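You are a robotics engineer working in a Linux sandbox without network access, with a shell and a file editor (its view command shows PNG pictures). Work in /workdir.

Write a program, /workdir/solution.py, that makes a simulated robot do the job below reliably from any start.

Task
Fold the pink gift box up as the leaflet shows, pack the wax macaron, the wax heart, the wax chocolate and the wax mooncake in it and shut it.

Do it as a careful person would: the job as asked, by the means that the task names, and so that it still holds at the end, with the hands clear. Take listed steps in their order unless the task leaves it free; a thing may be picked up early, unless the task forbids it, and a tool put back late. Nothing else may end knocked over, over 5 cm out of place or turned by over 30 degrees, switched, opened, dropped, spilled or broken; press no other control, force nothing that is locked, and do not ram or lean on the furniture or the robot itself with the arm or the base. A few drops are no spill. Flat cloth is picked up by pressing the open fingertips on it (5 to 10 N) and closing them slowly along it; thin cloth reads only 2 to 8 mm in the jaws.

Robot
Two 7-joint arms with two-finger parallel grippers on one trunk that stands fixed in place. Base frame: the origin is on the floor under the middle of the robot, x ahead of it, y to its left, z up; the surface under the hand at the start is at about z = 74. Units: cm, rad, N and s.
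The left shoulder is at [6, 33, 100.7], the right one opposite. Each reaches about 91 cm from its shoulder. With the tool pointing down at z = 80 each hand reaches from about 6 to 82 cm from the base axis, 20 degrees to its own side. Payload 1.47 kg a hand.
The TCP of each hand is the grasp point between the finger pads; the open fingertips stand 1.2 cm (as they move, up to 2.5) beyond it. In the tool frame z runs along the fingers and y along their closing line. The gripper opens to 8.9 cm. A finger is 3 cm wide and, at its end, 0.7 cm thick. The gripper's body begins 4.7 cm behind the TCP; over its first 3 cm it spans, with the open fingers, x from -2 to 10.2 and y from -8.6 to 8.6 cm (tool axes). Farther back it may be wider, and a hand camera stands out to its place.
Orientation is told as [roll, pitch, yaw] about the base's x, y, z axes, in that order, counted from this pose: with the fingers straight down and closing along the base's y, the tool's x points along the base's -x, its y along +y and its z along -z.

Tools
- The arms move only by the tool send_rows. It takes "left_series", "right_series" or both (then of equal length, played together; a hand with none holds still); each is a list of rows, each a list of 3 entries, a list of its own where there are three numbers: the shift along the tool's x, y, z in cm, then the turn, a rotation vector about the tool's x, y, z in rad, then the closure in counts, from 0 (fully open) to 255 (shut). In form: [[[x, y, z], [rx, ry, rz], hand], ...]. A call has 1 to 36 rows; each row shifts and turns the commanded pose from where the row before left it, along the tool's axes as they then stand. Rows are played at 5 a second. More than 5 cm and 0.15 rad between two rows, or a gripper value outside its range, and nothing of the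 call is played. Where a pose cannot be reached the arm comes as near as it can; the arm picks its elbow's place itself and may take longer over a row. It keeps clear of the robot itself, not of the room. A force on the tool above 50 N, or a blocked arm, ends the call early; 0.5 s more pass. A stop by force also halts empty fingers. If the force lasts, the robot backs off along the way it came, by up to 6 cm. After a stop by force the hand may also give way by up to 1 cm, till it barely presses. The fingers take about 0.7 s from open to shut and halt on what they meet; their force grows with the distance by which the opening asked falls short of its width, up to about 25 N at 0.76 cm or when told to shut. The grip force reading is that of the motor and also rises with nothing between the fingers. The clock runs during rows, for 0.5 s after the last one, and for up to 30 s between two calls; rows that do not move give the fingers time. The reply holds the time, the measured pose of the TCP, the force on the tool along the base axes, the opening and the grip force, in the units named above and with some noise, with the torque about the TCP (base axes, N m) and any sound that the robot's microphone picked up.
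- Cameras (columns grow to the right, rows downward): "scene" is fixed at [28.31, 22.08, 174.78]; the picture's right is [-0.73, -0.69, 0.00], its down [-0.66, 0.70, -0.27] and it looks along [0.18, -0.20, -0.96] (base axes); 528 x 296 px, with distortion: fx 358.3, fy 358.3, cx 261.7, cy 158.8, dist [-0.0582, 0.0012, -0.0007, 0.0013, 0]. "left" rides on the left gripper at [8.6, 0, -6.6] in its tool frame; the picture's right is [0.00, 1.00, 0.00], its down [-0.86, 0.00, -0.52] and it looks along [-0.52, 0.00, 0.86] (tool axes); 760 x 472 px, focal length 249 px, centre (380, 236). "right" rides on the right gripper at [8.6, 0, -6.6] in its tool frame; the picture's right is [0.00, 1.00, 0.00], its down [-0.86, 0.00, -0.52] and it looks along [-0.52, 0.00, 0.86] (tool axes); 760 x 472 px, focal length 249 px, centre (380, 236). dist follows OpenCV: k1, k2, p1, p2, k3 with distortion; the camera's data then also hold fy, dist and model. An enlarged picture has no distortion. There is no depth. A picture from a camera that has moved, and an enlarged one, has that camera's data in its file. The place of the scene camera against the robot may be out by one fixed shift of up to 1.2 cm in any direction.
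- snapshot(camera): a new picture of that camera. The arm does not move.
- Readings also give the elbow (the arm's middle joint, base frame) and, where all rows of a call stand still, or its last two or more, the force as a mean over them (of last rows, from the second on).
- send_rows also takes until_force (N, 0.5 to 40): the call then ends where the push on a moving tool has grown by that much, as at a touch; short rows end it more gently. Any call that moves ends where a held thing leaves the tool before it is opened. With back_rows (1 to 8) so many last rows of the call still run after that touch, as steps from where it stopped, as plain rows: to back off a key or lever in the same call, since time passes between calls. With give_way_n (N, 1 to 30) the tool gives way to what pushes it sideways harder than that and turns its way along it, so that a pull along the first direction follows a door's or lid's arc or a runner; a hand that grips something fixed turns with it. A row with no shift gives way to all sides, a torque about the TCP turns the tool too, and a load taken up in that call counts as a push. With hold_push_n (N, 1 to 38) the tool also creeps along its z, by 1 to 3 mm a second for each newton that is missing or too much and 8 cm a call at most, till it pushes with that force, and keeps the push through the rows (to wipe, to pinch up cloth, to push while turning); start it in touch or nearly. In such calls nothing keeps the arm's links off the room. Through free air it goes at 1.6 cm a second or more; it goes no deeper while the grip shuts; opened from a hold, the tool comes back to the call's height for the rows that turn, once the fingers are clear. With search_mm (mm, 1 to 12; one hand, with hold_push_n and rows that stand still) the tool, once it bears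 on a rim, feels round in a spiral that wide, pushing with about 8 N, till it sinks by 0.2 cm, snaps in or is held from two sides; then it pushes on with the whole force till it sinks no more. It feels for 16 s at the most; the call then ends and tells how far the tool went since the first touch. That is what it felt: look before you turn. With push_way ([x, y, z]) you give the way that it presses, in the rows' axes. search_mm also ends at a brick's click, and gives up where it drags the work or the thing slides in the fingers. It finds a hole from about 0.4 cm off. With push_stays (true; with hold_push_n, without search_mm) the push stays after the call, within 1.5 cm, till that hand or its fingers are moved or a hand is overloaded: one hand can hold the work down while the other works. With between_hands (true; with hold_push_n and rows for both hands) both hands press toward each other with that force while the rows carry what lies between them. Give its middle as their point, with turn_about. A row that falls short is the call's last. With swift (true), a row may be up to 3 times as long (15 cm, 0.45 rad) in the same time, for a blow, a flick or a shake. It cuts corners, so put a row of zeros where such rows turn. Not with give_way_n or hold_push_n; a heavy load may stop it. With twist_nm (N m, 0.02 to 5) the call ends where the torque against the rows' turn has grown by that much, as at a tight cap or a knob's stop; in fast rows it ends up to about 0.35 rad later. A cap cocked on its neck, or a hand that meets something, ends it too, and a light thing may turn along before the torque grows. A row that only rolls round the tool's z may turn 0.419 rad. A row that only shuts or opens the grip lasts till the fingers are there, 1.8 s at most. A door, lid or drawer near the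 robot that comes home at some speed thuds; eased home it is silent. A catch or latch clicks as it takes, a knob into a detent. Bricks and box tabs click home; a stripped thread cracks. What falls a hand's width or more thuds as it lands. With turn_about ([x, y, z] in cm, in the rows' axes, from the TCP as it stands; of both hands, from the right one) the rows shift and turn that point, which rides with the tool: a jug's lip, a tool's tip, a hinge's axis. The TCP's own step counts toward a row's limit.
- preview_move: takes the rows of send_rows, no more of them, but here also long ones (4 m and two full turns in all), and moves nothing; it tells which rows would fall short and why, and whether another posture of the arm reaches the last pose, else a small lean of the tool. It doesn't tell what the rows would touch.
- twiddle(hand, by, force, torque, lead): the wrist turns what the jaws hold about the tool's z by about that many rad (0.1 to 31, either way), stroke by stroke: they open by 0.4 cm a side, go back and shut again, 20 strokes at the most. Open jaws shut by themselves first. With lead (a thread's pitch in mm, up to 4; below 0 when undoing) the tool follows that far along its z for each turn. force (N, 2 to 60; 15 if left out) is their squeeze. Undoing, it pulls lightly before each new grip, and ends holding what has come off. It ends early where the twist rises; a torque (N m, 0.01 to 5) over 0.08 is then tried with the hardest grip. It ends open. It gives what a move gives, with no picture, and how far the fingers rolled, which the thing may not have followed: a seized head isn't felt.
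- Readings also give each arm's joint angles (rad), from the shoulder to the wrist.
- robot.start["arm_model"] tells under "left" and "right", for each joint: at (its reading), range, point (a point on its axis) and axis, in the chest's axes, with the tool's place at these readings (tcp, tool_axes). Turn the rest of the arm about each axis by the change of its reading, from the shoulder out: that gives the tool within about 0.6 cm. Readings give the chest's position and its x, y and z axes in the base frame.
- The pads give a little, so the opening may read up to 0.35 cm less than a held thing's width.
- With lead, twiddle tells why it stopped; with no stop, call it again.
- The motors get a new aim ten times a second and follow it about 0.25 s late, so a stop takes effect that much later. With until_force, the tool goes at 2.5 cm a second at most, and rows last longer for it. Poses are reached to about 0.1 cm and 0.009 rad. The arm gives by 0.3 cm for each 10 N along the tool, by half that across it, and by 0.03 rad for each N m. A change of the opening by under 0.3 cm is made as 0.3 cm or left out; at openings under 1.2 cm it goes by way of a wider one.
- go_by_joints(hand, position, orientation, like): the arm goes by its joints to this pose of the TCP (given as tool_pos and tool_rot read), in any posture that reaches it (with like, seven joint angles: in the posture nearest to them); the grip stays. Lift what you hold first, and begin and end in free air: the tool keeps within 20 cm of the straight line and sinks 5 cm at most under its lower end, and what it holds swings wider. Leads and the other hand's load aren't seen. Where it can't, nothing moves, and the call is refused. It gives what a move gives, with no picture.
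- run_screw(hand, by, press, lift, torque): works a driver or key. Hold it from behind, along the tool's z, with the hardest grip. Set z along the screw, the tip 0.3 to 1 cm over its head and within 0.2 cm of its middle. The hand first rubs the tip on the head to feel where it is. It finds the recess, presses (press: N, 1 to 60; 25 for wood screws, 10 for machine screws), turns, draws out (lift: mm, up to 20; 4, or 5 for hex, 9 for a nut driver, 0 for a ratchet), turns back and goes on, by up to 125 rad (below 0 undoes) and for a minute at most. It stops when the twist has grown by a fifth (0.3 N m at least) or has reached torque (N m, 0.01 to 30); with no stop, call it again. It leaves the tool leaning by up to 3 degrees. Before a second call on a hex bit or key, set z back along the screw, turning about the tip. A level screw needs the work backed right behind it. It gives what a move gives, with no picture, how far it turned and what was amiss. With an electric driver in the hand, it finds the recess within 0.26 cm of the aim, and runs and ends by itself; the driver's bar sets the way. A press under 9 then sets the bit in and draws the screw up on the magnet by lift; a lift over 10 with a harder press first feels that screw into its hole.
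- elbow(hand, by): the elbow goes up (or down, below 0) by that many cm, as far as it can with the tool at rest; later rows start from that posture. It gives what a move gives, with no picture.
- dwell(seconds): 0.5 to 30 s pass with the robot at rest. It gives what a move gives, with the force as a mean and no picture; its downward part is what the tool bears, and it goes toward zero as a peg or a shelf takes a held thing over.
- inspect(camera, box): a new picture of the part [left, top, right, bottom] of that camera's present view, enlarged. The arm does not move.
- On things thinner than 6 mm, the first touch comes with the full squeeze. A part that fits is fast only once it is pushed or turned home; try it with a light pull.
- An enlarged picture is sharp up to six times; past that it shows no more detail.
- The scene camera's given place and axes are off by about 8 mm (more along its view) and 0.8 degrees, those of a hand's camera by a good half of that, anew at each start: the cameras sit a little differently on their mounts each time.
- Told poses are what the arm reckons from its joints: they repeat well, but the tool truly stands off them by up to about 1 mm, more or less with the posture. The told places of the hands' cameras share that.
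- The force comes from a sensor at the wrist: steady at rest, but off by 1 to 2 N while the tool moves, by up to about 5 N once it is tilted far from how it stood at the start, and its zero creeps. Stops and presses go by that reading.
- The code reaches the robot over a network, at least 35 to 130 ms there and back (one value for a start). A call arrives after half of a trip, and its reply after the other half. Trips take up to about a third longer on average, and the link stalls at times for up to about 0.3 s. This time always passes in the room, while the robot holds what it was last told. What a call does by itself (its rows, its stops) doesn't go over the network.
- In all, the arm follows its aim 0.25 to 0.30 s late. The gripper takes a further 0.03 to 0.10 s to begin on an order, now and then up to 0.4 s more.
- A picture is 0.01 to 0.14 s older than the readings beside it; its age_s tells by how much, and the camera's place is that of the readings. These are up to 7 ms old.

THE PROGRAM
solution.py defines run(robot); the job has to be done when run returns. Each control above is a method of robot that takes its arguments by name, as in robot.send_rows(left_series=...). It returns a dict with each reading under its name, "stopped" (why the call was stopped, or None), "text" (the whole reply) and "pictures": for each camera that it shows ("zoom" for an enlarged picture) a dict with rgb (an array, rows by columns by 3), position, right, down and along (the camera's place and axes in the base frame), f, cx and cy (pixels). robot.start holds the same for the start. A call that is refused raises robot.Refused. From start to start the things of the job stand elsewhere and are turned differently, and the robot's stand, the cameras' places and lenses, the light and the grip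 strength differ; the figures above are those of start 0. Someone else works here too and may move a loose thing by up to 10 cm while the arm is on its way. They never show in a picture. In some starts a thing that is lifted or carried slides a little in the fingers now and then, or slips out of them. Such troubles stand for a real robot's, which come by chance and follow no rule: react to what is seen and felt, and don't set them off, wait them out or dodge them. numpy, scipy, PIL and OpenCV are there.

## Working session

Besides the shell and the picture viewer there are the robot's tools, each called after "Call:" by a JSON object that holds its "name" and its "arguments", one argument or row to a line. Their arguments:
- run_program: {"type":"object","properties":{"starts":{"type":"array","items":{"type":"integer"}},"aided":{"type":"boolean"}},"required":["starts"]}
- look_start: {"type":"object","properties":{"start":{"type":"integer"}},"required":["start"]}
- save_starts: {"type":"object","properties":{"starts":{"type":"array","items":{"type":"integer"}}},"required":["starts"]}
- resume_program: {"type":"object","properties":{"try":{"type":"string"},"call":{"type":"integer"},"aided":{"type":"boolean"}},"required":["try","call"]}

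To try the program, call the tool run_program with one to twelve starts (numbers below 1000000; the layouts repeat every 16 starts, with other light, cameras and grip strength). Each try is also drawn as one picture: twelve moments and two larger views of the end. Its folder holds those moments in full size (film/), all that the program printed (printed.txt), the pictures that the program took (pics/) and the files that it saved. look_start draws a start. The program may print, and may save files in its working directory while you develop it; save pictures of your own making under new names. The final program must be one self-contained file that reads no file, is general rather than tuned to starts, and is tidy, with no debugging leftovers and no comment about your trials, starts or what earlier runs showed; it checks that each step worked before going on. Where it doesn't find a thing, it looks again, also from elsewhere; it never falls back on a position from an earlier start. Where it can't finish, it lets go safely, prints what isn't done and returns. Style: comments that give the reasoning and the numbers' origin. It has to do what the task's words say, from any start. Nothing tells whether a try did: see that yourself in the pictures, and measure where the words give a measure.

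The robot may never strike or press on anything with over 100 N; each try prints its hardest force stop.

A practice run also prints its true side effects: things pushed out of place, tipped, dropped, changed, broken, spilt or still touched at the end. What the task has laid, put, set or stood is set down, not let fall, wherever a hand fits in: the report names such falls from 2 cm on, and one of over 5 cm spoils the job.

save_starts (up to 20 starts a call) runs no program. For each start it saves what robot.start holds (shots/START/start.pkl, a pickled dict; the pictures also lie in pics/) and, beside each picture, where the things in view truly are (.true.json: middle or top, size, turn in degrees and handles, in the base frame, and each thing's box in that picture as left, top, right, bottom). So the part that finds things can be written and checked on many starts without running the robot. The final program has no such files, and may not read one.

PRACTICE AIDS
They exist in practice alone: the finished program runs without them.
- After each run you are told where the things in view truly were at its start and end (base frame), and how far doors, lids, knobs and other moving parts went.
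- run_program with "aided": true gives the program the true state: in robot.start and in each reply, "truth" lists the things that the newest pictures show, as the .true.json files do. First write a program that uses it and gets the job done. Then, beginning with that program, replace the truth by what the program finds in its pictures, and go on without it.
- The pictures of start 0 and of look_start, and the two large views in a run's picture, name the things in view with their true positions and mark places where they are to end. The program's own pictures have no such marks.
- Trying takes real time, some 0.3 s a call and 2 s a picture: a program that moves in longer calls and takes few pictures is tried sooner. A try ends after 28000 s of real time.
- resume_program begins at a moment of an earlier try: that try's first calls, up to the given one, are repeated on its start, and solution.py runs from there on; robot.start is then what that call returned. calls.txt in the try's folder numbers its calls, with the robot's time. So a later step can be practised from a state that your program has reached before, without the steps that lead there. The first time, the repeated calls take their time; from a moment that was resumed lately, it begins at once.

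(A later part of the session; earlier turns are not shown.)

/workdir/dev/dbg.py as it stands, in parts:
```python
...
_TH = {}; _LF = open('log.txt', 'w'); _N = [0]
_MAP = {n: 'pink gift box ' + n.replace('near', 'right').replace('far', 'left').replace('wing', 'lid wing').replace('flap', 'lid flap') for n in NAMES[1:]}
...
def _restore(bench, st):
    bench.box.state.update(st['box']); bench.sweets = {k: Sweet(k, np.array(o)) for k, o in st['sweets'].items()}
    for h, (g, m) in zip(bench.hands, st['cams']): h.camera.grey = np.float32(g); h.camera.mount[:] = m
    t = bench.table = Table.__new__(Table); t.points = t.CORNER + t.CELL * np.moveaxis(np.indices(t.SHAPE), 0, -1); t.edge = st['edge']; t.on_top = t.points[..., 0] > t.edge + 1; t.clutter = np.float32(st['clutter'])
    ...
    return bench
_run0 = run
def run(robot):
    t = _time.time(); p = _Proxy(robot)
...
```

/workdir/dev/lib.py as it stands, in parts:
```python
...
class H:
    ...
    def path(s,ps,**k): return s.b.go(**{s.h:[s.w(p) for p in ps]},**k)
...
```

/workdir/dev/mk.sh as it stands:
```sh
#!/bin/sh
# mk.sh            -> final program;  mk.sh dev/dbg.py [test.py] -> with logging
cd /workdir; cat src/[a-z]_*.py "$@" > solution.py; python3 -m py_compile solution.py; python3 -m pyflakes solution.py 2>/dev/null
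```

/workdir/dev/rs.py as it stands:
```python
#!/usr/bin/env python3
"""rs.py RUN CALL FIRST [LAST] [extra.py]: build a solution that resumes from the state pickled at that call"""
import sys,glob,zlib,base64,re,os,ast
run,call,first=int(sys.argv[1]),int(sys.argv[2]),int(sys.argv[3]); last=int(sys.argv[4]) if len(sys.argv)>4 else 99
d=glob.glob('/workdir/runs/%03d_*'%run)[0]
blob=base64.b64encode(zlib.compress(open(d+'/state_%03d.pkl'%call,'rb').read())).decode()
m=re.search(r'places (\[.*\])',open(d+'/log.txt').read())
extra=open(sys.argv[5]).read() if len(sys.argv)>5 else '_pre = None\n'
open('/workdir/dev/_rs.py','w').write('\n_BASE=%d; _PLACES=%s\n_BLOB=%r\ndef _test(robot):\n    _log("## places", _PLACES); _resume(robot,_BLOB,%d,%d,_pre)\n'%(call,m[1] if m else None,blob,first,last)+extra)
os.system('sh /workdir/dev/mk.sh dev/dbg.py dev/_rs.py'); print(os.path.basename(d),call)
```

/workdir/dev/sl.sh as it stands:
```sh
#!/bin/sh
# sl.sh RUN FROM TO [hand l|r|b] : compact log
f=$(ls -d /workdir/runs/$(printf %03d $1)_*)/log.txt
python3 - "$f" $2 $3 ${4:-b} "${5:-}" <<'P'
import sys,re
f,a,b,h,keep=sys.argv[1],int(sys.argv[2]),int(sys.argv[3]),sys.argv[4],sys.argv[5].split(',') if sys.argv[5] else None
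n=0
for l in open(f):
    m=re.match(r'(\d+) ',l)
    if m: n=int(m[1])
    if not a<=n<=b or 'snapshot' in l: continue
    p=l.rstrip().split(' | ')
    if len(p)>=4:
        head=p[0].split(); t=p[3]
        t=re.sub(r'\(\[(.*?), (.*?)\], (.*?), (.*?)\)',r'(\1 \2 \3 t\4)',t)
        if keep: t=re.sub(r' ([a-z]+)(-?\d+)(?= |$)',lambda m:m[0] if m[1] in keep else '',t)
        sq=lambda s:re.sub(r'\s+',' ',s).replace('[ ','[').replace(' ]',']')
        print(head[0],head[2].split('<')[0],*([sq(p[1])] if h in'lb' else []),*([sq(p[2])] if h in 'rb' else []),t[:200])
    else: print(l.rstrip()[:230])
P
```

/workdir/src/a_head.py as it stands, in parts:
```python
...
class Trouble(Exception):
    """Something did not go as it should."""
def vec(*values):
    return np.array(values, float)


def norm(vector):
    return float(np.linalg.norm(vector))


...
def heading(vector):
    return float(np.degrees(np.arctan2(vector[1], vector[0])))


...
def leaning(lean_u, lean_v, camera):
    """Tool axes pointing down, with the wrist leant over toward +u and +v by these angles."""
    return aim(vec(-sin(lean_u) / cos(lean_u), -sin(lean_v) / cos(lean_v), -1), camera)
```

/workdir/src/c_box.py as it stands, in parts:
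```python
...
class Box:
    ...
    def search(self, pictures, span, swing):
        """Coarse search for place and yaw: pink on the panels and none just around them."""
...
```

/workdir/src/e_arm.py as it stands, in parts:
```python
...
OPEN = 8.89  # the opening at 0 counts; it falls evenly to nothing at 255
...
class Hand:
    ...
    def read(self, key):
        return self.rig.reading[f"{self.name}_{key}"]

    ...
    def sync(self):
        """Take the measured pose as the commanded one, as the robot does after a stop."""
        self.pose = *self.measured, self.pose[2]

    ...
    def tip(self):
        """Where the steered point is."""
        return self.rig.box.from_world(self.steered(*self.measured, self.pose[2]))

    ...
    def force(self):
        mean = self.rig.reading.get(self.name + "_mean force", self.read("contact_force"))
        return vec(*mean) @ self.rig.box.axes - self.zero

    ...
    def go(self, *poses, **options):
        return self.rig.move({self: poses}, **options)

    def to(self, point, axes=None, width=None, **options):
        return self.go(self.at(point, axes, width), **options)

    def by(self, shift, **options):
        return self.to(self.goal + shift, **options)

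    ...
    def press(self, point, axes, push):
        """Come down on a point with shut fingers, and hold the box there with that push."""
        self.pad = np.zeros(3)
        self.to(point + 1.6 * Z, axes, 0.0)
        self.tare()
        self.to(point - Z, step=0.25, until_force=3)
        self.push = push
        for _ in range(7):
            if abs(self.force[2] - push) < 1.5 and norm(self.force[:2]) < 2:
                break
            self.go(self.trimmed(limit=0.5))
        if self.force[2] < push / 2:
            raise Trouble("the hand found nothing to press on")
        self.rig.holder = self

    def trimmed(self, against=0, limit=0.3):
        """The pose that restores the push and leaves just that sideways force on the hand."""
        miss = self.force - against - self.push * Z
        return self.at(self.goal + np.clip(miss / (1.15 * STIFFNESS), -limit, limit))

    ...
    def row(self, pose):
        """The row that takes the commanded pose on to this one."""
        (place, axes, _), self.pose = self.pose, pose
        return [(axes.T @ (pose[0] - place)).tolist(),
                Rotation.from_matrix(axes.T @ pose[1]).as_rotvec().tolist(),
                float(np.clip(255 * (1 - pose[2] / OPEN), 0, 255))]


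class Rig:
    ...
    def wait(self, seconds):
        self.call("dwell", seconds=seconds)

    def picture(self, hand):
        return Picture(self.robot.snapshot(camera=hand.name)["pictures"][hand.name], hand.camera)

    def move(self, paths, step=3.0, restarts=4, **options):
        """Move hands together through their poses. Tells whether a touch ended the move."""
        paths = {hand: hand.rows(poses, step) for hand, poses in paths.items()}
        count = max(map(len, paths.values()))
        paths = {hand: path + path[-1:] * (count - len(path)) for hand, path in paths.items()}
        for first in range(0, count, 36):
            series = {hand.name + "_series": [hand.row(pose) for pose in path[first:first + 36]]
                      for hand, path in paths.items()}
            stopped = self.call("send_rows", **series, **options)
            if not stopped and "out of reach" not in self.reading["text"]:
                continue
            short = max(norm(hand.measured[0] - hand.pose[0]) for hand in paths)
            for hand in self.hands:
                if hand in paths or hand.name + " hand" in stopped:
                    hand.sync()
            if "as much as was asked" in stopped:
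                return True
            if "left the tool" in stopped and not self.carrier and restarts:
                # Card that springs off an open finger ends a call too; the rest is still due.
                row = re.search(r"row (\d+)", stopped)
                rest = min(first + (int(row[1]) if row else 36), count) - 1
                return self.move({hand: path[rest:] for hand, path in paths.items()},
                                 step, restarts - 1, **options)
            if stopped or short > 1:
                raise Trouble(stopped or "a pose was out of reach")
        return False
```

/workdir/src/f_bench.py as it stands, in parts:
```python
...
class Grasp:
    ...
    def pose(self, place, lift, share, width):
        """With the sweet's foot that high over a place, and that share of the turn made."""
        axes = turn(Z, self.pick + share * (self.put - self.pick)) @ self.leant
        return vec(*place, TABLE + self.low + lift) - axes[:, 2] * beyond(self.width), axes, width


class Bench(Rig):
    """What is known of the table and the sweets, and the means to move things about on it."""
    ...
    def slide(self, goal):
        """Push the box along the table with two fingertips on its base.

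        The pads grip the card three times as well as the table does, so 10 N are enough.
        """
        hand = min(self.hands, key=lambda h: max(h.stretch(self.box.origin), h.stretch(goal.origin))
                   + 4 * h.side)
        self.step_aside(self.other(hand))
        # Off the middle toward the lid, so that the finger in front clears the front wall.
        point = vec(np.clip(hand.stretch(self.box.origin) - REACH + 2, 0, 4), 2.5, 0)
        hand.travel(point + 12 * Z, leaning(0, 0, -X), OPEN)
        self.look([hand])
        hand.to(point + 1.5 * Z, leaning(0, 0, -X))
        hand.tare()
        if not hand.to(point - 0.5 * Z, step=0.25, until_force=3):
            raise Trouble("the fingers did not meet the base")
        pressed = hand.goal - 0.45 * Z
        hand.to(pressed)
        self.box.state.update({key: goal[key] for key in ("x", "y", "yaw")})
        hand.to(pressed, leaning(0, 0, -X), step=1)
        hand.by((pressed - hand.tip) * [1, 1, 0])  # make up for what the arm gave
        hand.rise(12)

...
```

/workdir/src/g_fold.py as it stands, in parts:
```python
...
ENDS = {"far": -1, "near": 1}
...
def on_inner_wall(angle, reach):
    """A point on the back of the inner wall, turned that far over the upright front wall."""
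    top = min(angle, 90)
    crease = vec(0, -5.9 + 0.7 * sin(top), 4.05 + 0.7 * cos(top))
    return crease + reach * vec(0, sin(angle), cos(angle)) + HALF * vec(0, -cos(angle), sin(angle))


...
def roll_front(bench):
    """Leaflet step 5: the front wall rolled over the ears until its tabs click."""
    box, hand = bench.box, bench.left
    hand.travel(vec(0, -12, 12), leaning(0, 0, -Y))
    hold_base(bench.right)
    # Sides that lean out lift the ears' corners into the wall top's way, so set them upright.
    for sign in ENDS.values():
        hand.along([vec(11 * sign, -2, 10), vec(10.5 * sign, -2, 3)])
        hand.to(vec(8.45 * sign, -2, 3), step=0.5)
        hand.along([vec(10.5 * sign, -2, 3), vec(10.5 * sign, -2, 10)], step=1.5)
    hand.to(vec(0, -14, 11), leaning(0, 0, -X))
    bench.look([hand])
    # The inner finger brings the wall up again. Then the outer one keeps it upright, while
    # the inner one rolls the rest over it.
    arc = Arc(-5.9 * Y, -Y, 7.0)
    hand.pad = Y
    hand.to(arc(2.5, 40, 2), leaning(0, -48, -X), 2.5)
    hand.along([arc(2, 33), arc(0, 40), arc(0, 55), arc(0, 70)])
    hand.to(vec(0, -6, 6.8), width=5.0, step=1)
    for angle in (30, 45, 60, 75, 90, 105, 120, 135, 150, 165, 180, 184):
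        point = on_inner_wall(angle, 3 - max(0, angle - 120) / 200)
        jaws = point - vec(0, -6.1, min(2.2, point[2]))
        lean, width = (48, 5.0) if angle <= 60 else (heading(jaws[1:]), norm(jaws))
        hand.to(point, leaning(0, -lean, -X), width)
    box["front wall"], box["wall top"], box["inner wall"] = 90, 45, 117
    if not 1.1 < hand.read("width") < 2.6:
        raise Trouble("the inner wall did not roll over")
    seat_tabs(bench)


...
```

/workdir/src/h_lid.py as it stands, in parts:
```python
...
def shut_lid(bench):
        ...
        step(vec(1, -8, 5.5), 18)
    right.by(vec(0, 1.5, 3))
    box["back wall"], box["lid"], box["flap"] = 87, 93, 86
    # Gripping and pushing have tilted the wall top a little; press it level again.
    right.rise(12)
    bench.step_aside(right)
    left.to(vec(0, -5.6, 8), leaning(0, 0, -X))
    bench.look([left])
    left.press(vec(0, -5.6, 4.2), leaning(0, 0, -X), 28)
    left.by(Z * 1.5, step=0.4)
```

```bash
cd /workdir && python3 - <<'E'
p='src/e_arm.py'; s=open(p).read()
s=s.replace('''            for hand in self.hands:
                if hand in paths or hand.name + " hand" in stopped:
                    hand.sync()
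''','''            for hand in self.hands if stopped else paths:
                hand.sync()
''')
s=s.replace('''                row = re.search(r"row (\\d+)", stopped)
                rest = min(first + (int(row[1]) if row else 36), count) - 1
                return self.move({hand: path[rest:] for hand, path in paths.items()},
                                 step, restarts - 1, **options)
''','''                row = re.search(r"row (\\d+)", stopped)
                rest = min(first + (int(row[1]) if row else 36), count) - 1
                paths = {hand: path[rest:] for hand, path in paths.items()}
                if self.holder and self.holder not in paths:
                    self.holder.bear_down()  # a stop takes the push off both hands
                return self.move(paths, step, restarts - 1, **options)
''')
s=s.replace('''        self.push = push
        for _ in range(7):
            if abs(self.force[2] - push) < 1.5 and norm(self.force[:2]) < 2:
                break
            self.go(self.trimmed(limit=0.5))
        if self.force[2] < push / 2:
            raise Trouble("the hand found nothing to press on")
        self.rig.holder = self
''','''        self.push = push
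        self.bear_down()
        self.rig.holder = self

    def bear_down(self):
        for _ in range(7):
            if abs(self.force[2] - self.push) < 1.5 and norm(self.force[:2]) < 2:
                return
            self.go(self.trimmed(limit=0.5))
        if self.force[2] < self.push / 2:
            raise Trouble("the hand found nothing to press on")
''')
open(p,'w').write(s)
p='dev/dbg.py'; s=open(p).read()
s=s.replace("_run0 = run\n","""def _true(bench, hand):
    bench.picture(hand); x = _TH['pink gift box']; b = bench.box
    b['x'], b['y'], b['yaw'] = x['centre'][0], x['centre'][1], x['yaw']
    for n, m in _MAP.items():
        if m in _TH: b[n] = _TH[m]['now']
def _bench(robot, n):
    import base64, zlib
    bench = Bench(robot); _restore(bench, _pickle.loads(zlib.decompress(base64.b64decode(_BLOB)))); _N[0] = n
    return bench
_run0 = run
""")
open(p,'w').write(s)
E
cat > dev/x1.py <<'E'
def _test(robot):
    bench = _bench(robot, 256); hand = bench.left; _true(bench, hand)
    bench.holder = bench.right; bench.right.push = 20; bench.right.pose = *bench.right.pose[:2], 0.0
    hand.pad = Y
    for angle in (130, 140):
        point = on_inner_wall(angle, 3)
        jaws = point - vec(0, -6.1, min(2.2, point[2]))
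        hand.to(point, leaning(0, -heading(jaws[1:]), -X), norm(jaws))
    for v, z in ((-2.9, 1.4), (-2.7, 1.0), (-2.7, 0.45)):
        hand.to(vec(0, v, z), leaning(0, 0, -X), v + 6.1)
    for w in (2.9, 2.4, 1.9, 1.4, 0.9, 0.3):
        hand.to(vec(0, -6.1 + w + (w < 0.8) * 0.3, 0.45), leaning(0, 0, -X), w)
    bench.wait(1)
    hand.pad = np.zeros(3)
    for w in (1.2, 1.5):
        hand.to(vec(0, -6.05 + w / 2, 0.45), width=w); bench.wait(1)
    bench.picture(hand)
E
python3 dev/rs.py 66 229 0 0 dev/x1.py
```

```text
066_start2 229
```

Call:
{"name": "resume_program", "arguments": {
  "try": "066_start2",
  "call": 256,
  "aided": true
}}

```text
start 2: the program ran to its end; ended at 402 s after 23 calls; force stops 0; side effects: sweet box is still touched; picture: runs/067_start2/film.png
truly, at the start (base frame, cm): pink gift box middle [48.9, -6.1, 74.1], turned 177.0 degrees; wax macaron middle [53.3, 21.7, 75.0], turned -23.0 degrees; pink gift box inside top [48.9, -6.3, 74.3], turned 177.0 degrees; wax heart middle [69.8, 13.6, 74.9], turned -86.0 degrees; wax chocolate middle [51.3, -37.0, 74.8], turned 177.0 degrees; wax mooncake middle [69.6, -29.9, 74.9], turned -21.0 degrees; core pin middle [47.0, 30.5, 77.3], turned -90.0 degrees; pink gift box inner wall middle [49.5, 6.3, 74.1], turned to 0.0 degrees (shut 90.0, open 0.0); pink gift box right lid wing middle [39.5, -21.1, 74.1], turned to 0.0 degrees (shut 90.0, open 0.0); pink gift box wall top middle [49.4, 4.1, 74.1], turned to -0.0 degrees (shut 90.0, open 0.0); pink gift box right front ear middle [39.7, 2.4, 74.1], turned to -0.0 degrees (shut 90.0, open 0.0); pink gift box lid middle [48.1, -21.3, 74.1], turned to -0.0 degrees (shut 90.0, open 0.0); pink gift box front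 wall middle [49.3, 1.8, 74.1], turned to -0.0 degrees (shut 90.0, open 0.0); core pin middle [47.0, 34.5, 77.3], turned -90.0 degrees; pink gift box lid flap middle [47.7, -28.2, 74.1], turned to 0.0 degrees (shut 90.0, open 0.0); pink gift box right back ear middle [38.9, -13.4, 74.1], turned to 0.0 degrees (shut 90.0, open 0.0)
truly, at the end (base frame, cm): pink gift box middle [52.0, 0.1, 74.1], turned -180.0 degrees; wax macaron middle [53.3, 21.7, 75.0], turned -23.0 degrees; pink gift box inside top [52.0, -0.1, 74.3], turned -180.0 degrees; wax heart middle [69.8, 13.6, 74.9], turned -86.0 degrees; wax chocolate middle [51.3, -37.0, 74.8], turned 177.0 degrees; wax mooncake middle [69.6, -29.9, 74.9], turned -21.0 degrees; pink gift box inner wall middle [52.0, 5.3, 76.3], turned to 99.6 degrees (shut 90.0, open 0.0); pink gift box front wall middle [52.0, 6.0, 76.1], turned to 89.3 degrees (shut 90.0, open 0.0); pink gift box wall top middle [52.0, 5.7, 78.1], turned to 79.2 degrees (shut 90.0, open 0.0); pink gift box back wall middle [52.1, -7.8, 74.2], turned to 0.4 degrees (shut 90.0, open 0.0); pink gift box left front ear middle [57.3, 5.7, 76.1], turned to 89.5 degrees (shut 90.0, open 0.0); pink gift box right front ear middle [46.8, 5.7, 76.1], turned to 89.5 degrees (shut 90.0, open 0.0); pink gift box right back ear middle [46.6, -6.0, 76.1], turned to 75.9 degrees (shut 90.0, open 0.0); pink gift box left back ear middle [57.6, -6.1, 76.1], turned to 74.1 degrees (shut 90.0, open 0.0); pink gift box right side middle [44.4, 0.1, 76.1], turned to 89.8 degrees (shut 90.0, open 0.0); pink gift box left side middle [59.7, 0.1, 76.1], turned to 89.0 degrees (shut 90.0, open 0.0)
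truly, parts that move: pink gift box inner wall turns from 90 (shut) to 0 (open) degrees: 0 at the start, -0.8 to 109.3 on the way, 99.6 at the end; pink gift box right lid wing turns from 90 (shut) to 0 (open) degrees: 0 at the start, 0 to 0.1 on the way, 0.1 at the end; pink gift box wall top turns from 90 (shut) to 0 (open) degrees: -0 at the start, -1.2 to 98.4 on the way, 79.2 at the end; pink gift box right front ear turns from 90 (shut) to 0 (open) degrees: -0 at the start, -0 to 97.8 on the way, 89.5 at the end; pink gift box lid turns from 90 (shut) to 0 (open) degrees: -0 at the start, -0.1 to -0 on the way, -0.1 at the end; pink gift box front wall turns from 90 (shut) to 0 (open) degrees: -0 at the start, -0 to 91.1 on the way, 89.3 at the end; pink gift box lid flap turns from 90 (shut) to 0 (open) degrees: 0 at the start, 0 to 0 on the way, -0 at the end; pink gift box right back ear turns from 90 (shut) to 0 (open) degrees: 0 at the start, 0 to 76.1 on the way, 75.9 at the end
  ! 259 _test:1813 stopped in row 1 (left hand): the held thing left the tool; the commanded pose is now the measured one
end calls 279 clock 402.0 real 22
```

```bash
cd /workdir && dev/sl.sh 67 0 999 b fw,wt,iw,ns,fs | cut -c1-200
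```

```text
258 _test:1813 l [0.04 -2.75 2.2] F[1.3 0.1 5.] w3.27 r [-0.01 2.46 1.12] F[1.5 -0.5 18.5] w0.00 (52.0 0.0 -180.0 t0) fw91 wt98 iw29 ns91 fs91
259 _test:1813 l [0.04 -3. 1.92] F[-0.8 -0.5 1.7] w2.96 r [-0. 2.51 1.17] F[1.3 0.4 1.4] w0.00 (52.0 0.0 -180.0 t0) fw91 wt98 iw37 ns91 fs91 stopped in row 1 (left hand): the held thing left the tool;
260 bear_down:697 l [0.01 -3.05 1.93] F[-0.9 0.4 1.8] w2.96 r [-0.04 2.44 1.14] F[4.9 2.2 11.5] w0.00 (52.0 0.0 -180.0 t0) fw91 wt98 iw37 ns91 fs91
261 bear_down:697 l [0.04 -3.04 1.93] F[-1. 0.5 1.8] w2.96 r [-0.01 2.46 1.12] F[3.1 1.6 15.2] w0.00 (52.0 0.0 -180.0 t0) fw91 wt98 iw37 ns91 fs91
262 bear_down:697 l [0.04 -3.03 1.93] F[-1.2 0.5 1.6] w2.96 r [-0.02 2.47 1.13] F[2.9 0.5 17.8] w0.00 (52.0 0.0 -180.0 t0) fw90 wt98 iw37 ns91 fs91
263 bear_down:697 l [0.04 -3.04 1.93] F[-1.3 0.5 1.6] w2.96 r [-0.01 2.46 1.13] F[1.7 0.2 18.9] w0.00 (52.0 0.0 -180.0 t0) fw90 wt98 iw37 ns91 fs91
264 _test:1813 l [0.04 -3.07 1.88] F[0.2 1.8 3.3] w2.93 r [-0.01 2.46 1.13] F[1.7 -0. 18.9] w0.00 (52.0 0.0 -180.0 t0) fw90 wt98 iw38 ns91 fs91
265 _test:1815 l [-0.02 -2.88 1.52] F[0.3 0.4 4.2] w3.23 r [-0.01 2.46 1.13] F[1.7 0.1 18.7] w0.00 (52.0 0.0 -180.0 t0) fw90 wt98 iw39 ns91 fs91
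266 _test:1815 l [-0.01 -2.68 1.12] F[0. 0.3 3.5] w3.23 r [-0.01 2.46 1.13] F[1.8 0.1 19.1] w0.00 (52.0 0.0 -180.0 t0) fw91 wt98 iw42 ns91 fs91
267 _test:1815 l [0.05 -2.69 0.49] F[-0.3 1.5 2.3] w3.27 r [-0.01 2.46 1.13] F[1.7 0.1 19.1] w0.00 (52.0 0.0 -180.0 t0) fw90 wt98 iw43 ns91 fs91
268 _test:1817 l [0.03 -3.33 0.39] F[2.6 0.8 0.4] w2.47 r [-0.01 2.46 1.13] F[2. 0.4 18.8] w0.00 (52.0 0.0 -180.0 t0) fw89 wt97 iw58 ns91 fs91
269 _test:1817 l [-0.03 -3.6 0.35] F[0.1 3.1 0.] w2.58 r [-0.01 2.45 1.13] F[1.8 -0. 18.9] w0.00 (52.0 0.0 -180.0 t0) fw88 wt97 iw58 ns90 fs90
270 _test:1817 l [-0.05 -3.99 0.4] F[-0.2 3.8 0.] w2.20 r [-0.02 2.44 1.13] F[1.6 -0.3 18.6] w0.00 (52.0 0.0 -180.0 t0) fw88 wt89 iw72 ns90 fs89
271 _test:1817 l [-0.03 -4.55 0.44] F[-0.9 3.4 0.5] w1.63 r [-0.02 2.46 1.13] F[1.3 -0.4 18.6] w0.00 (52.0 0.0 -180.0 t0) fw89 wt75 iw95 ns90 fs89
272 _test:1817 l [-0.06 -5.14 0.47] F[-1.3 3.1 0.9] w0.91 r [-0.01 2.43 1.13] F[1.1 -0.9 18.4] w0.00 (52.0 0.1 -180.0 t0) fw90 wt71 iw109 ns90 fs89
273 _test:1817 l [-0.05 -5.41 0.5] F[-0.9 2.7 1.8] w0.91 r [-0.01 2.46 1.13] F[0.8 -1.1 18.1] w0.00 (52.0 0.1 -180.0 t0) fw90 wt71 iw109 ns90 fs89
274 wait:750 l [-0.06 -5.41 0.49] F[-0.8 2.9 1.4] w0.91 r [-0.01 2.45 1.13] F[0.9 -1. 18.3] w0.00 (52.0 0.1 -180.0 t0) fw90 wt72 iw109 ns90 fs89
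275 _test:1821 l [-0.03 -5.58 0.38] F[-0.1 -0.5 0.5] w1.25 r [-0.01 2.46 1.13] F[1.1 -0.9 18.3] w0.00 (52.0 0.1 -180.0 t0) fw89 wt79 iw100 ns90 fs89
276 wait:750 l [-0.03 -5.55 0.39] F[-0. -0.4 0.4] w1.25 r [-0.01 2.46 1.13] F[0.9 -1. 18.3] w0.00 (52.0 0.1 -180.0 t0) fw89 wt79 iw100 ns90 fs89
277 _test:1821 l [-0. -5.32 0.41] F[-0.1 -0.5 0.1] w1.52 r [-0.01 2.46 1.13] F[0.9 -1. 18.6] w0.00 (52.0 0.1 -180.0 t0) fw89 wt79 iw100 ns90 fs89
278 wait:750 l [-0. -5.33 0.41] F[-0.2 -0.5 0.1] w1.52 r [-0.02 2.46 1.13] F[1. -0.9 18.4] w0.00 (52.0 0.1 -180.0 t0) fw89 wt79 iw100 ns90 fs89
## end calls 279 clock 402.0 real 22
```

```bash
cd /workdir && python3 - <<'E'
p='src/g_fold.py'; s=open(p).read()
a=s.index("    for angle in (30, 45, 60, 75, 90, 105, 120, 135, 150, 165, 180, 184):")
s=s[:a]+'''    for angle in (30, 45, 60, 75, 90, 105, 120, 130, 140):
        point = on_inner_wall(angle, 3)
        jaws = point - vec(0, -6.1, min(2.2, point[2]))
        lean, width = (48, 5.0) if angle <= 60 else (heading(jaws[1:]), norm(jaws))
        hand.to(point, leaning(0, -lean, -X), width)
    # Pushed on its face, the inner wall would jam with its tabs on the base. Pushed on its
    # lower edge, just over the base, it lifts the wall top and carries them to their slots.
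    for v, z in ((-2.9, 1.4), (-2.7, 1.0), (-2.7, 0.45), (-3.2, 0.45), (-3.7, 0.45), (-4.2, 0.45),
                 (-4.7, 0.45), (-5.2, 0.45), (-5.6, 0.45)):
        hand.to(vec(0, v, z), leaning(0, 0, -X), v + 6.1)
    hand.pad = np.zeros(3)
    shut = hand.read("width")
    for width in (1.25, 1.6, 2.4):
        hand.to(vec(0, -5.5, 0.45), width=width)
    if not 0.6 < shut < 1.3 or hand.read("finger_force") > 2.5:
        hand.to(vec(0, -6, 1), width=OPEN)
        raise Trouble("the tabs did not reach their slots")
    hand.by(5.5 * Z)
    box["front wall"] = box["wall top"] = box["inner wall"] = 90
    for end in ENDS:
        box[end + " side"] = box[end + " front ear"] = 89
    press_ridge(bench)


def press_ridge(bench):
    """Press the wall top level, which clicks the tabs home. Level, it is 4.2 cm high."""
    hand, holder = bench.left, bench.holder
    hand.press(vec(0, -5.55, 4.2), leaning(0, 0, -X), 30)
    bench.holder = holder
    height = hand.tip[2]
    hand.by(2 * Z, step=0.4)
    if not 3.8 < height < 4.35:
        raise Trouble("the tabs did not go home")
'''
open(p,'w').write(s)
p='src/h_lid.py'; s=open(p).read()
s=s.replace('''    left.press(vec(0, -5.6, 4.2), leaning(0, 0, -X), 28)
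    left.by(Z * 1.5, step=0.4)
''','''    press_ridge(bench)
''')
open(p,'w').write(s)
p='src/f_bench.py'; s=open(p).read()
s=s.replace("pressed = hand.goal - 0.45 * Z","pressed = hand.goal - 0.9 * Z").replace("so 10 N are enough.","and at 16 N both bear.")
open(p,'w').write(s)
E
python3 dev/rs.py 66 213 3
```

```text
066_start2 213
```

Call:
{"name": "resume_program", "arguments": {
  "try": "066_start2",
  "call": 213,
  "aided": true
}}

```text
start 2: the program ran to its end; ended at 1106 s after 503 calls; force stops 0; side effects: none; picture: runs/068_start2/film.png
truly, at the start (base frame, cm): pink gift box middle [48.9, -6.1, 74.1], turned 177.0 degrees; wax macaron middle [53.3, 21.7, 75.0], turned -23.0 degrees; pink gift box inside top [48.9, -6.3, 74.3], turned 177.0 degrees; wax heart middle [69.8, 13.6, 74.9], turned -86.0 degrees; wax chocolate middle [51.3, -37.0, 74.8], turned 177.0 degrees; wax mooncake middle [69.6, -29.9, 74.9], turned -21.0 degrees; core pin middle [47.0, 30.5, 77.3], turned -90.0 degrees; pink gift box inner wall middle [49.5, 6.3, 74.1], turned to 0.0 degrees (shut 90.0, open 0.0); pink gift box right lid wing middle [39.5, -21.1, 74.1], turned to 0.0 degrees (shut 90.0, open 0.0); pink gift box wall top middle [49.4, 4.1, 74.1], turned to -0.0 degrees (shut 90.0, open 0.0); pink gift box right front ear middle [39.7, 2.4, 74.1], turned to -0.0 degrees (shut 90.0, open 0.0); pink gift box lid middle [48.1, -21.3, 74.1], turned to -0.0 degrees (shut 90.0, open 0.0); pink gift box front wall middle [49.3, 1.8, 74.1], turned to -0.0 degrees (shut 90.0, open 0.0); core pin middle [47.0, 34.5, 77.3], turned -90.0 degrees; pink gift box lid flap middle [47.7, -28.2, 74.1], turned to 0.0 degrees (shut 90.0, open 0.0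); pink gift box right back ear middle [38.9, -13.4, 74.1], turned to 0.0 degrees (shut 90.0, open 0.0)
truly, at the end (base frame, cm): pink gift box inside top [50.1, 5.3, 74.3], turned -175.0 degrees; pink gift box wall top middle [49.6, 11.1, 78.0], turned to 94.1 degrees (shut 90.0, open 0.0); pink gift box lid flap middle [49.7, 10.3, 76.6], turned to 84.4 degrees (shut 90.0, open 0.0); pink gift box lid middle [50.1, 4.8, 78.1], turned to 93.0 degrees (shut 90.0, open 0.0); pink gift box front wall middle [49.6, 11.4, 76.1], turned to 89.3 degrees (shut 90.0, open 0.0); pink gift box inner wall middle [49.6, 10.8, 76.1], turned to 86.5 degrees (shut 90.0, open 0.0); pink gift box right side middle [42.4, 4.9, 76.1], turned to 89.6 degrees (shut 90.0, open 0.0); pink gift box back wall middle [50.6, -0.5, 76.1], turned to 86.7 degrees (shut 90.0, open 0.0); pink gift box left side middle [57.7, 6.1, 76.1], turned to 89.6 degrees (shut 90.0, open 0.0); core pin middle [47.0, 34.5, 77.3], turned -90.0 degrees; core pin middle [47.0, 38.5, 77.3], turned -90.0 degrees; pin block middle [47.0, 36.5, 75.0], turned -90.0 degrees; core pin middle [47.0, 42.5, 77.3], turned -90.0 degrees; gift box leaflet middle [86.7, -2.1, 87.3], turned -85.0 degrees
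truly, parts that move: pink gift box inner wall turns from 90 (shut) to 0 (open) degrees: 0 at the start, -0.8 to 108.3 on the way, 86.5 at the end; pink gift box right lid wing turns from 90 (shut) to 0 (open) degrees: 0 at the start, 0 to 161 on the way, 91.7 at the end; pink gift box wall top turns from 90 (shut) to 0 (open) degrees: -0 at the start, -1.2 to 98.7 on the way, 94.1 at the end; pink gift box right front ear turns from 90 (shut) to 0 (open) degrees: -0 at the start, -0 to 98.2 on the way, 89.5 at the end; pink gift box lid turns from 90 (shut) to 0 (open) degrees: -0 at the start, -0.6 to 93.8 on the way, 93 at the end; pink gift box front wall turns from 90 (shut) to 0 (open) degrees: -0 at the start, -0 to 91.1 on the way, 89.3 at the end; pink gift box lid flap turns from 90 (shut) to 0 (open) degrees: 0 at the start, -15.4 to 104.8 on the way, 84.4 at the end; pink gift box right back ear turns from 90 (shut) to 0 (open) degrees: 0 at the start, 0 to 90 on the way, 89.2 at the end
  ! 263 roll_front:1310<_resume:1776 stopped in row 1 (left hand): the held thing left the tool; the commanded pose is now the measured one
look 293 stand_by:903<_resume:1776 s0.98 [51.83  0.61  1.38] err [-0.07  0.01 -0.62] fw88/89 wt89/89 iw90/90
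plan 295 right chocolate [ 50.9 -37.4] -> [47.2 12.4] pick -2 put 2 lean 0
plan 317 right mooncake [ 69.5 -29.9] -> [57.6 12.4] pick 102 put 101 lean 0
look 362 stand_by:903<_resume:1776 s0.71 [51.88  0.43  2.27] err [-0.02  0.03  0.27] bw49/0
  ! 382 fold_wing:1436<fold_lid_edges:1474 stopped in row 7 (right hand): the held thing left the tool; the commanded pose is now the measured one
look 422 stand_by:903<_resume:1776 s0.89 [52.31  0.48  2.92] err [-0.09 -0.02 -0.08] bw47/38 fw116/98 nw110/92 fla118/36
plan 423 left macaron [53.3 21.7] -> [55.6 -2.1] pick -13 put 92 lean -34
plan 437 left heart [70.2 13.6] -> [49.3 -2.4] pick 123 put 92 lean -34
plan 451 left chocolate [47.1 12.2] -> [55.2  2.6] pick 93 put 92 lean 34
plan 465 left mooncake [57.4 12.2] -> [49.   2.2] pick 17 put 92 lean -34
  ! 513 shut_lid:1527<_resume:1776 stopped in row 2 (right hand): the held thing left the tool; the commanded pose is now the measured one
look 541 stand_by:903<_resume:1776 s0.96 [51.61  2.18  3.53] err [-0.09 -0.02 -0.47] bw87/87 lid87/93 fla83/85
look 598 stand_by:903<_resume:1776 s0.94 [51.11  3.14  3.87] err [-0.19 -0.06 -0.13] bw87/87 lid86/94 fla83/84
look 658 stand_by:903<_resume:1776 s0.95 [50.55  4.31  4.38] err [-0.05 -0.09 -0.62] bw87/87 lid86/93 fla83/84
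look 715 stand_by:903<_resume:1776 s0.96 [49.95  5.47  4.7 ] err [-0.15 -0.03 -0.3 ] bw87/87 lid87/93 fla83/84
STOPPED it did not work in four tries
end calls 716 clock 1106.3 real 620
```

View /workdir/runs/068_start2/film.png

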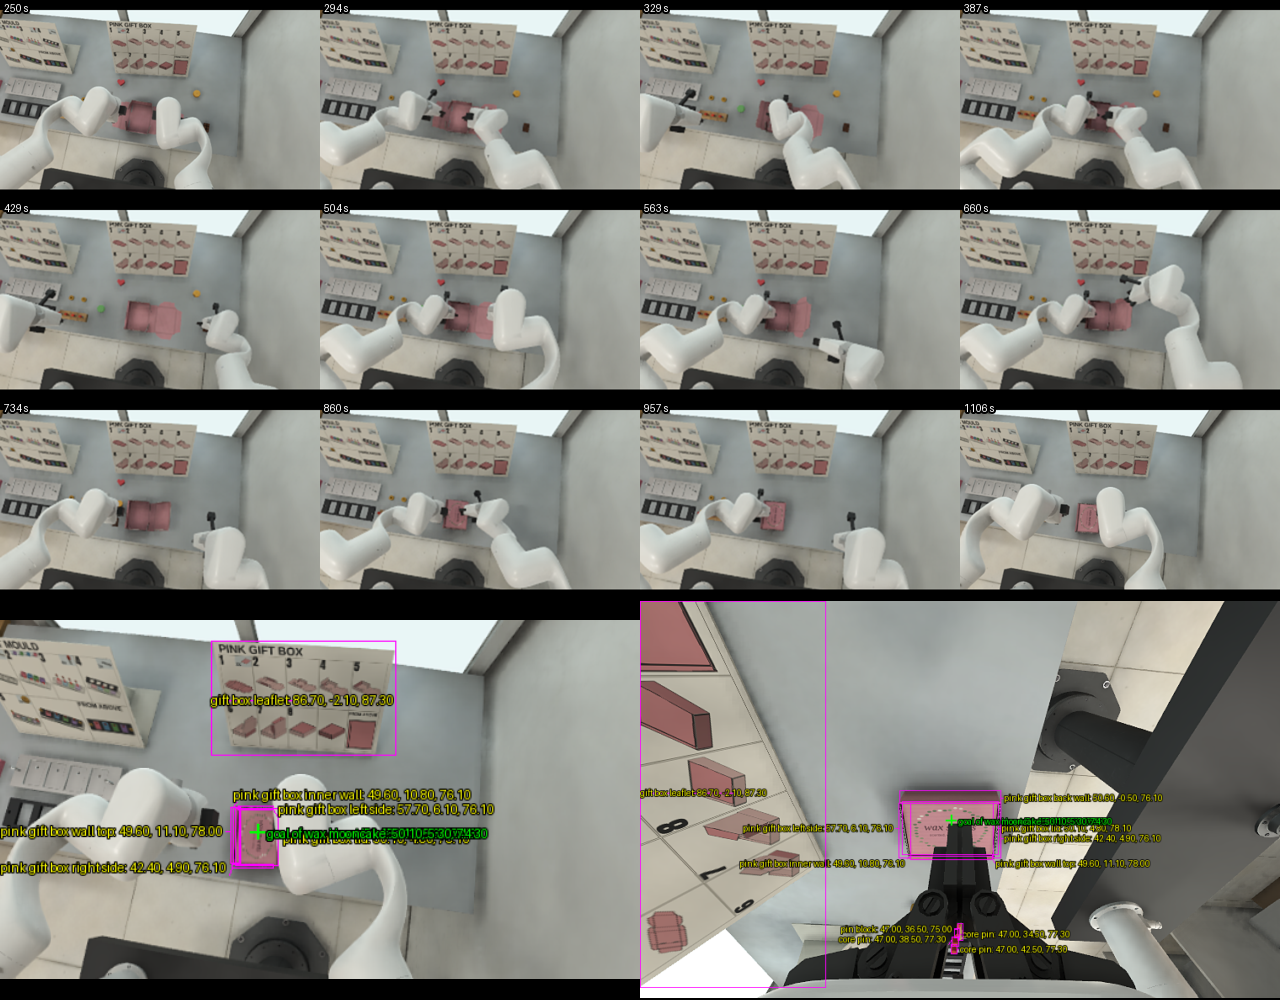

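```bash
cd /workdir && dev/sl.sh 68 270 336 b fw,wt,iw | cut -c1-200 | grep -v "swing\|rise\|bear"
```

```text
270 roll_front:1310 l [0.04 -3.96 0.42] F[0.9 2.3 0.1] w2.13 r [0.02 2.75 1.15] F[-1.1 -1.4 17.7] w0.00 (52.1 0.3 -179.0 t0) fw88 wt86 iw77
271 roll_front:1310 l [0.03 -4.46 0.52] F[0.7 3.8 0.1] w1.60 r [0.02 2.75 1.15] F[-1.2 -1.5 17.5] w0.00 (52.1 0.4 -179.0 t0) fw89 wt74 iw96
272 roll_front:1310 l [0.01 -5. 0.54] F[1.3 3.1 1.] w0.95 r [0.03 2.75 1.15] F[-1.3 -1.7 17.4] w0.00 (52.1 0.4 -180.0 t0) fw90 wt72 iw108
273 roll_front:1310 l [0.01 -5.2 0.55] F[1.4 5.5 0.1] w0.91 r [0.03 2.75 1.15] F[-1.2 -1.7 17.5] w0.00 (52.1 0.4 -180.0 t0) fw90 wt72 iw108
274 roll_front:1314 l [-0.04 -5.48 0.46] F[-0.5 0.1 -0.1] w1.25 r [0.03 2.77 1.15] F[-1.2 -1.5 17.3] w0.00 (52.1 0.4 -180.0 t0) fw89 wt80 iw99
275 roll_front:1314 l [-0.02 -5.49 0.46] F[-0.3 -0.4 0.1] w1.56 r [0.03 2.76 1.15] F[-1.2 -1.8 17.3] w0.00 (52.1 0.4 -180.0 t0) fw89 wt80 iw99
276 roll_front:1314 l [-0. -5.49 0.5] F[-0.2 -0.4 0.1] w2.36 r [0.03 2.76 1.15] F[-1.2 -1.4 17.5] w0.00 (52.1 0.4 -180.0 t0) fw89 wt80 iw99
277 roll_front:1318 l [0.06 -5.52 5.96] F[-0.2 -0.2 -0.2] w2.36 r [0.03 2.77 1.15] F[-1.3 -1.7 16.8] w0.00 (52.1 0.4 -180.0 t0) fw89 wt80 iw99
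278 press:686 l [-0.1 -5.5 5.82] F[-0.1 -0.4 0.2] w0.00 r [0.04 2.76 1.15] F[-1.2 -1.5 17.3] w0.00 (52.1 0.4 -180.0 t0) fw89 wt80 iw99
279 press:688 l [-0.05 -5.54 4.34] F[-0.1 -0.2 0.9] w0.00 r [0.03 2.78 1.2] F[1. 0.6 1.9] w0.00 (52.1 0.4 -180.0 t0) fw89 wt81 iw98 heard: click, click
287 press_ridge:1331 l [0.63 -5.85 4.24] F[-0.9 0.4 1.8] w0.00 r [0.01 2.74 1.2] F[0.7 -0.3 1.7] w0.00 (51.9 0.5 -178.0 t0) fw89 wt89 iw90
## look 293 stand_by:903<_resume:1776 s0.98 [51.83  0.61  1.38] err [-0.07  0.01 -0.62] fw88/89 wt89/89 iw90/90
## plan 295 right chocolate [ 50.9 -37.4] -> [47.2 12.4] pick -2 put 2 lean 0
299 pick_up:1062 l [9.11 -29.62 23.59] F[-0. -0.4 -0.1] w0.00 r [1.53 37.54 5.53] F[0. 0.5 0.4] w4.90 (51.9 0.6 -178.0 t0) wt89
301 pick_up:1062 l [9.11 -29.62 23.58] F[-0. -0.4 -0.1] w0.00 r [1.45 37.55 3.15] F[-0.1 0.6 0.3] w4.90 (51.9 0.6 -178.0 t0) wt89
302 pick_up:1063 l [9.1 -29.62 23.58] F[-0. -0.5 -0.2] w0.00 r [1.46 37.54 0.47] F[-0.1 0.2 0.1] w4.90 (51.9 0.6 -178.0 t0) wt89
303 grip:620 l [9.1 -29.62 23.58] F[-0. -0.4 -0.2] w0.00 r [1.46 37.54 0.33] F[-0. 0.3 0.3] w3.19 (51.9 0.6 -178.0 t0) wt89
304 put_down:1078 l [9.1 -29.63 23.58] F[-0. -0.1 -0.3] w0.00 r [4.3 -10.83 3.91] F[-0.1 0.5 -0.2] w3.19 (51.9 0.6 -178.0 t0) fw89 wt89 iw90
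305 put_down:1078 l [9.1 -29.62 23.58] F[-0.1 0. -0.3] w0.00 r [4.36 -11.96 1.48] F[-0.1 0.3 0.4] w3.19 (51.9 0.6 -178.0 t0) fw89 wt89 iw90
306 put_down:1081 l [9.1 -29.62 23.58] F[-0.1 -0.1 -0.3] w0.00 r [4.35 -11.89 0.32] F[-0.2 0.3 0.6] w3.19 (51.9 0.6 -178.0 t0) fw89 wt89 iw90
307 grip:620 l [9.1 -29.62 23.58] F[-0.1 -0.1 -0.4] w0.00 r [4.35 -11.89 0.35] F[-0.1 0.4 0.3] w3.99 (51.9 0.6 -178.0 t0) fw89 wt89 iw90
carried mac[53.2 21.8][-0.1  0.1] hea[70.3 13.6][ 0.5 -0. ] cho[47.2 12.5][-0.   0.1] moo[ 69.5 -29.9][-0.1  0. ]
look 315 stand_by:903<settle:972 s0.98 [51.82  0.58  1.4 ] err [-0.08 -0.02 -0.6 ]
## plan 317 right mooncake [ 69.5 -29.9] -> [57.6 12.4] pick 102 put 101 lean 0
321 pick_up:1062 l [9.12 -29.66 23.56] F[0.3 0.3 -0.4] w0.00 r [-16.79 30.85 5.7] F[0.1 0.5 0.5] w5.74 (51.9 0.6 -178.0 t0)
323 pick_up:1062 l [9.11 -29.66 23.56] F[0.1 -0. -0.3] w0.00 r [-16.67 30.84 3.26] F[0.1 0.7 -0.3] w5.74 (51.9 0.6 -178.0 t0)
324 pick_up:1063 l [9.11 -29.66 23.56] F[-0.1 0. -0.3] w0.00 r [-16.82 30.81 0.7] F[0.1 0.2 0.2] w5.74 (51.9 0.6 -178.0 t0)
325 grip:620 l [9.11 -29.66 23.56] F[0. 0. -0.3] w0.00 r [-16.8 30.89 0.4] F[-0.1 0.3 0.5] w4.03 (51.9 0.6 -178.0 t0)
326 put_down:1078 l [9.11 -29.66 23.56] F[-0.1 0.1 -0.3] w0.00 r [-9.68 -5.32 5.1] F[-0.2 0.5 -0.2] w4.03 (51.9 0.6 -178.0 t0) fw89 wt89 iw90
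327 put_down:1078 l [9.11 -29.67 23.56] F[-0.1 0. -0.2] w0.00 r [-6.14 -11.71 1.38] F[-0.1 0.5 0.2] w4.03 (51.9 0.6 -178.0 t0) fw89 wt89 iw90
328 put_down:1081 l [9.11 -29.66 23.56] F[0. 0.1 -0.1] w0.00 r [-6.02 -11.61 0.4] F[0.1 0.6 0.7] w4.03 (51.9 0.6 -178.0 t0) fw89 wt89 iw90
329 grip:620 l [9.11 -29.66 23.56] F[-0. 0.1 -0.2] w0.00 r [-6.08 -11.68 0.53] F[-0. 0.4 0.2] w4.83 (51.9 0.6 -178.0 t0) fw89 wt89 iw90
carried mac[53.2 21.8][-0.1  0.1] hea[70.2 13.6][0.4 0. ] cho[47.  12.5][-0.2  0.1] moo[57.4 12.4][-0.2  0.1]
```

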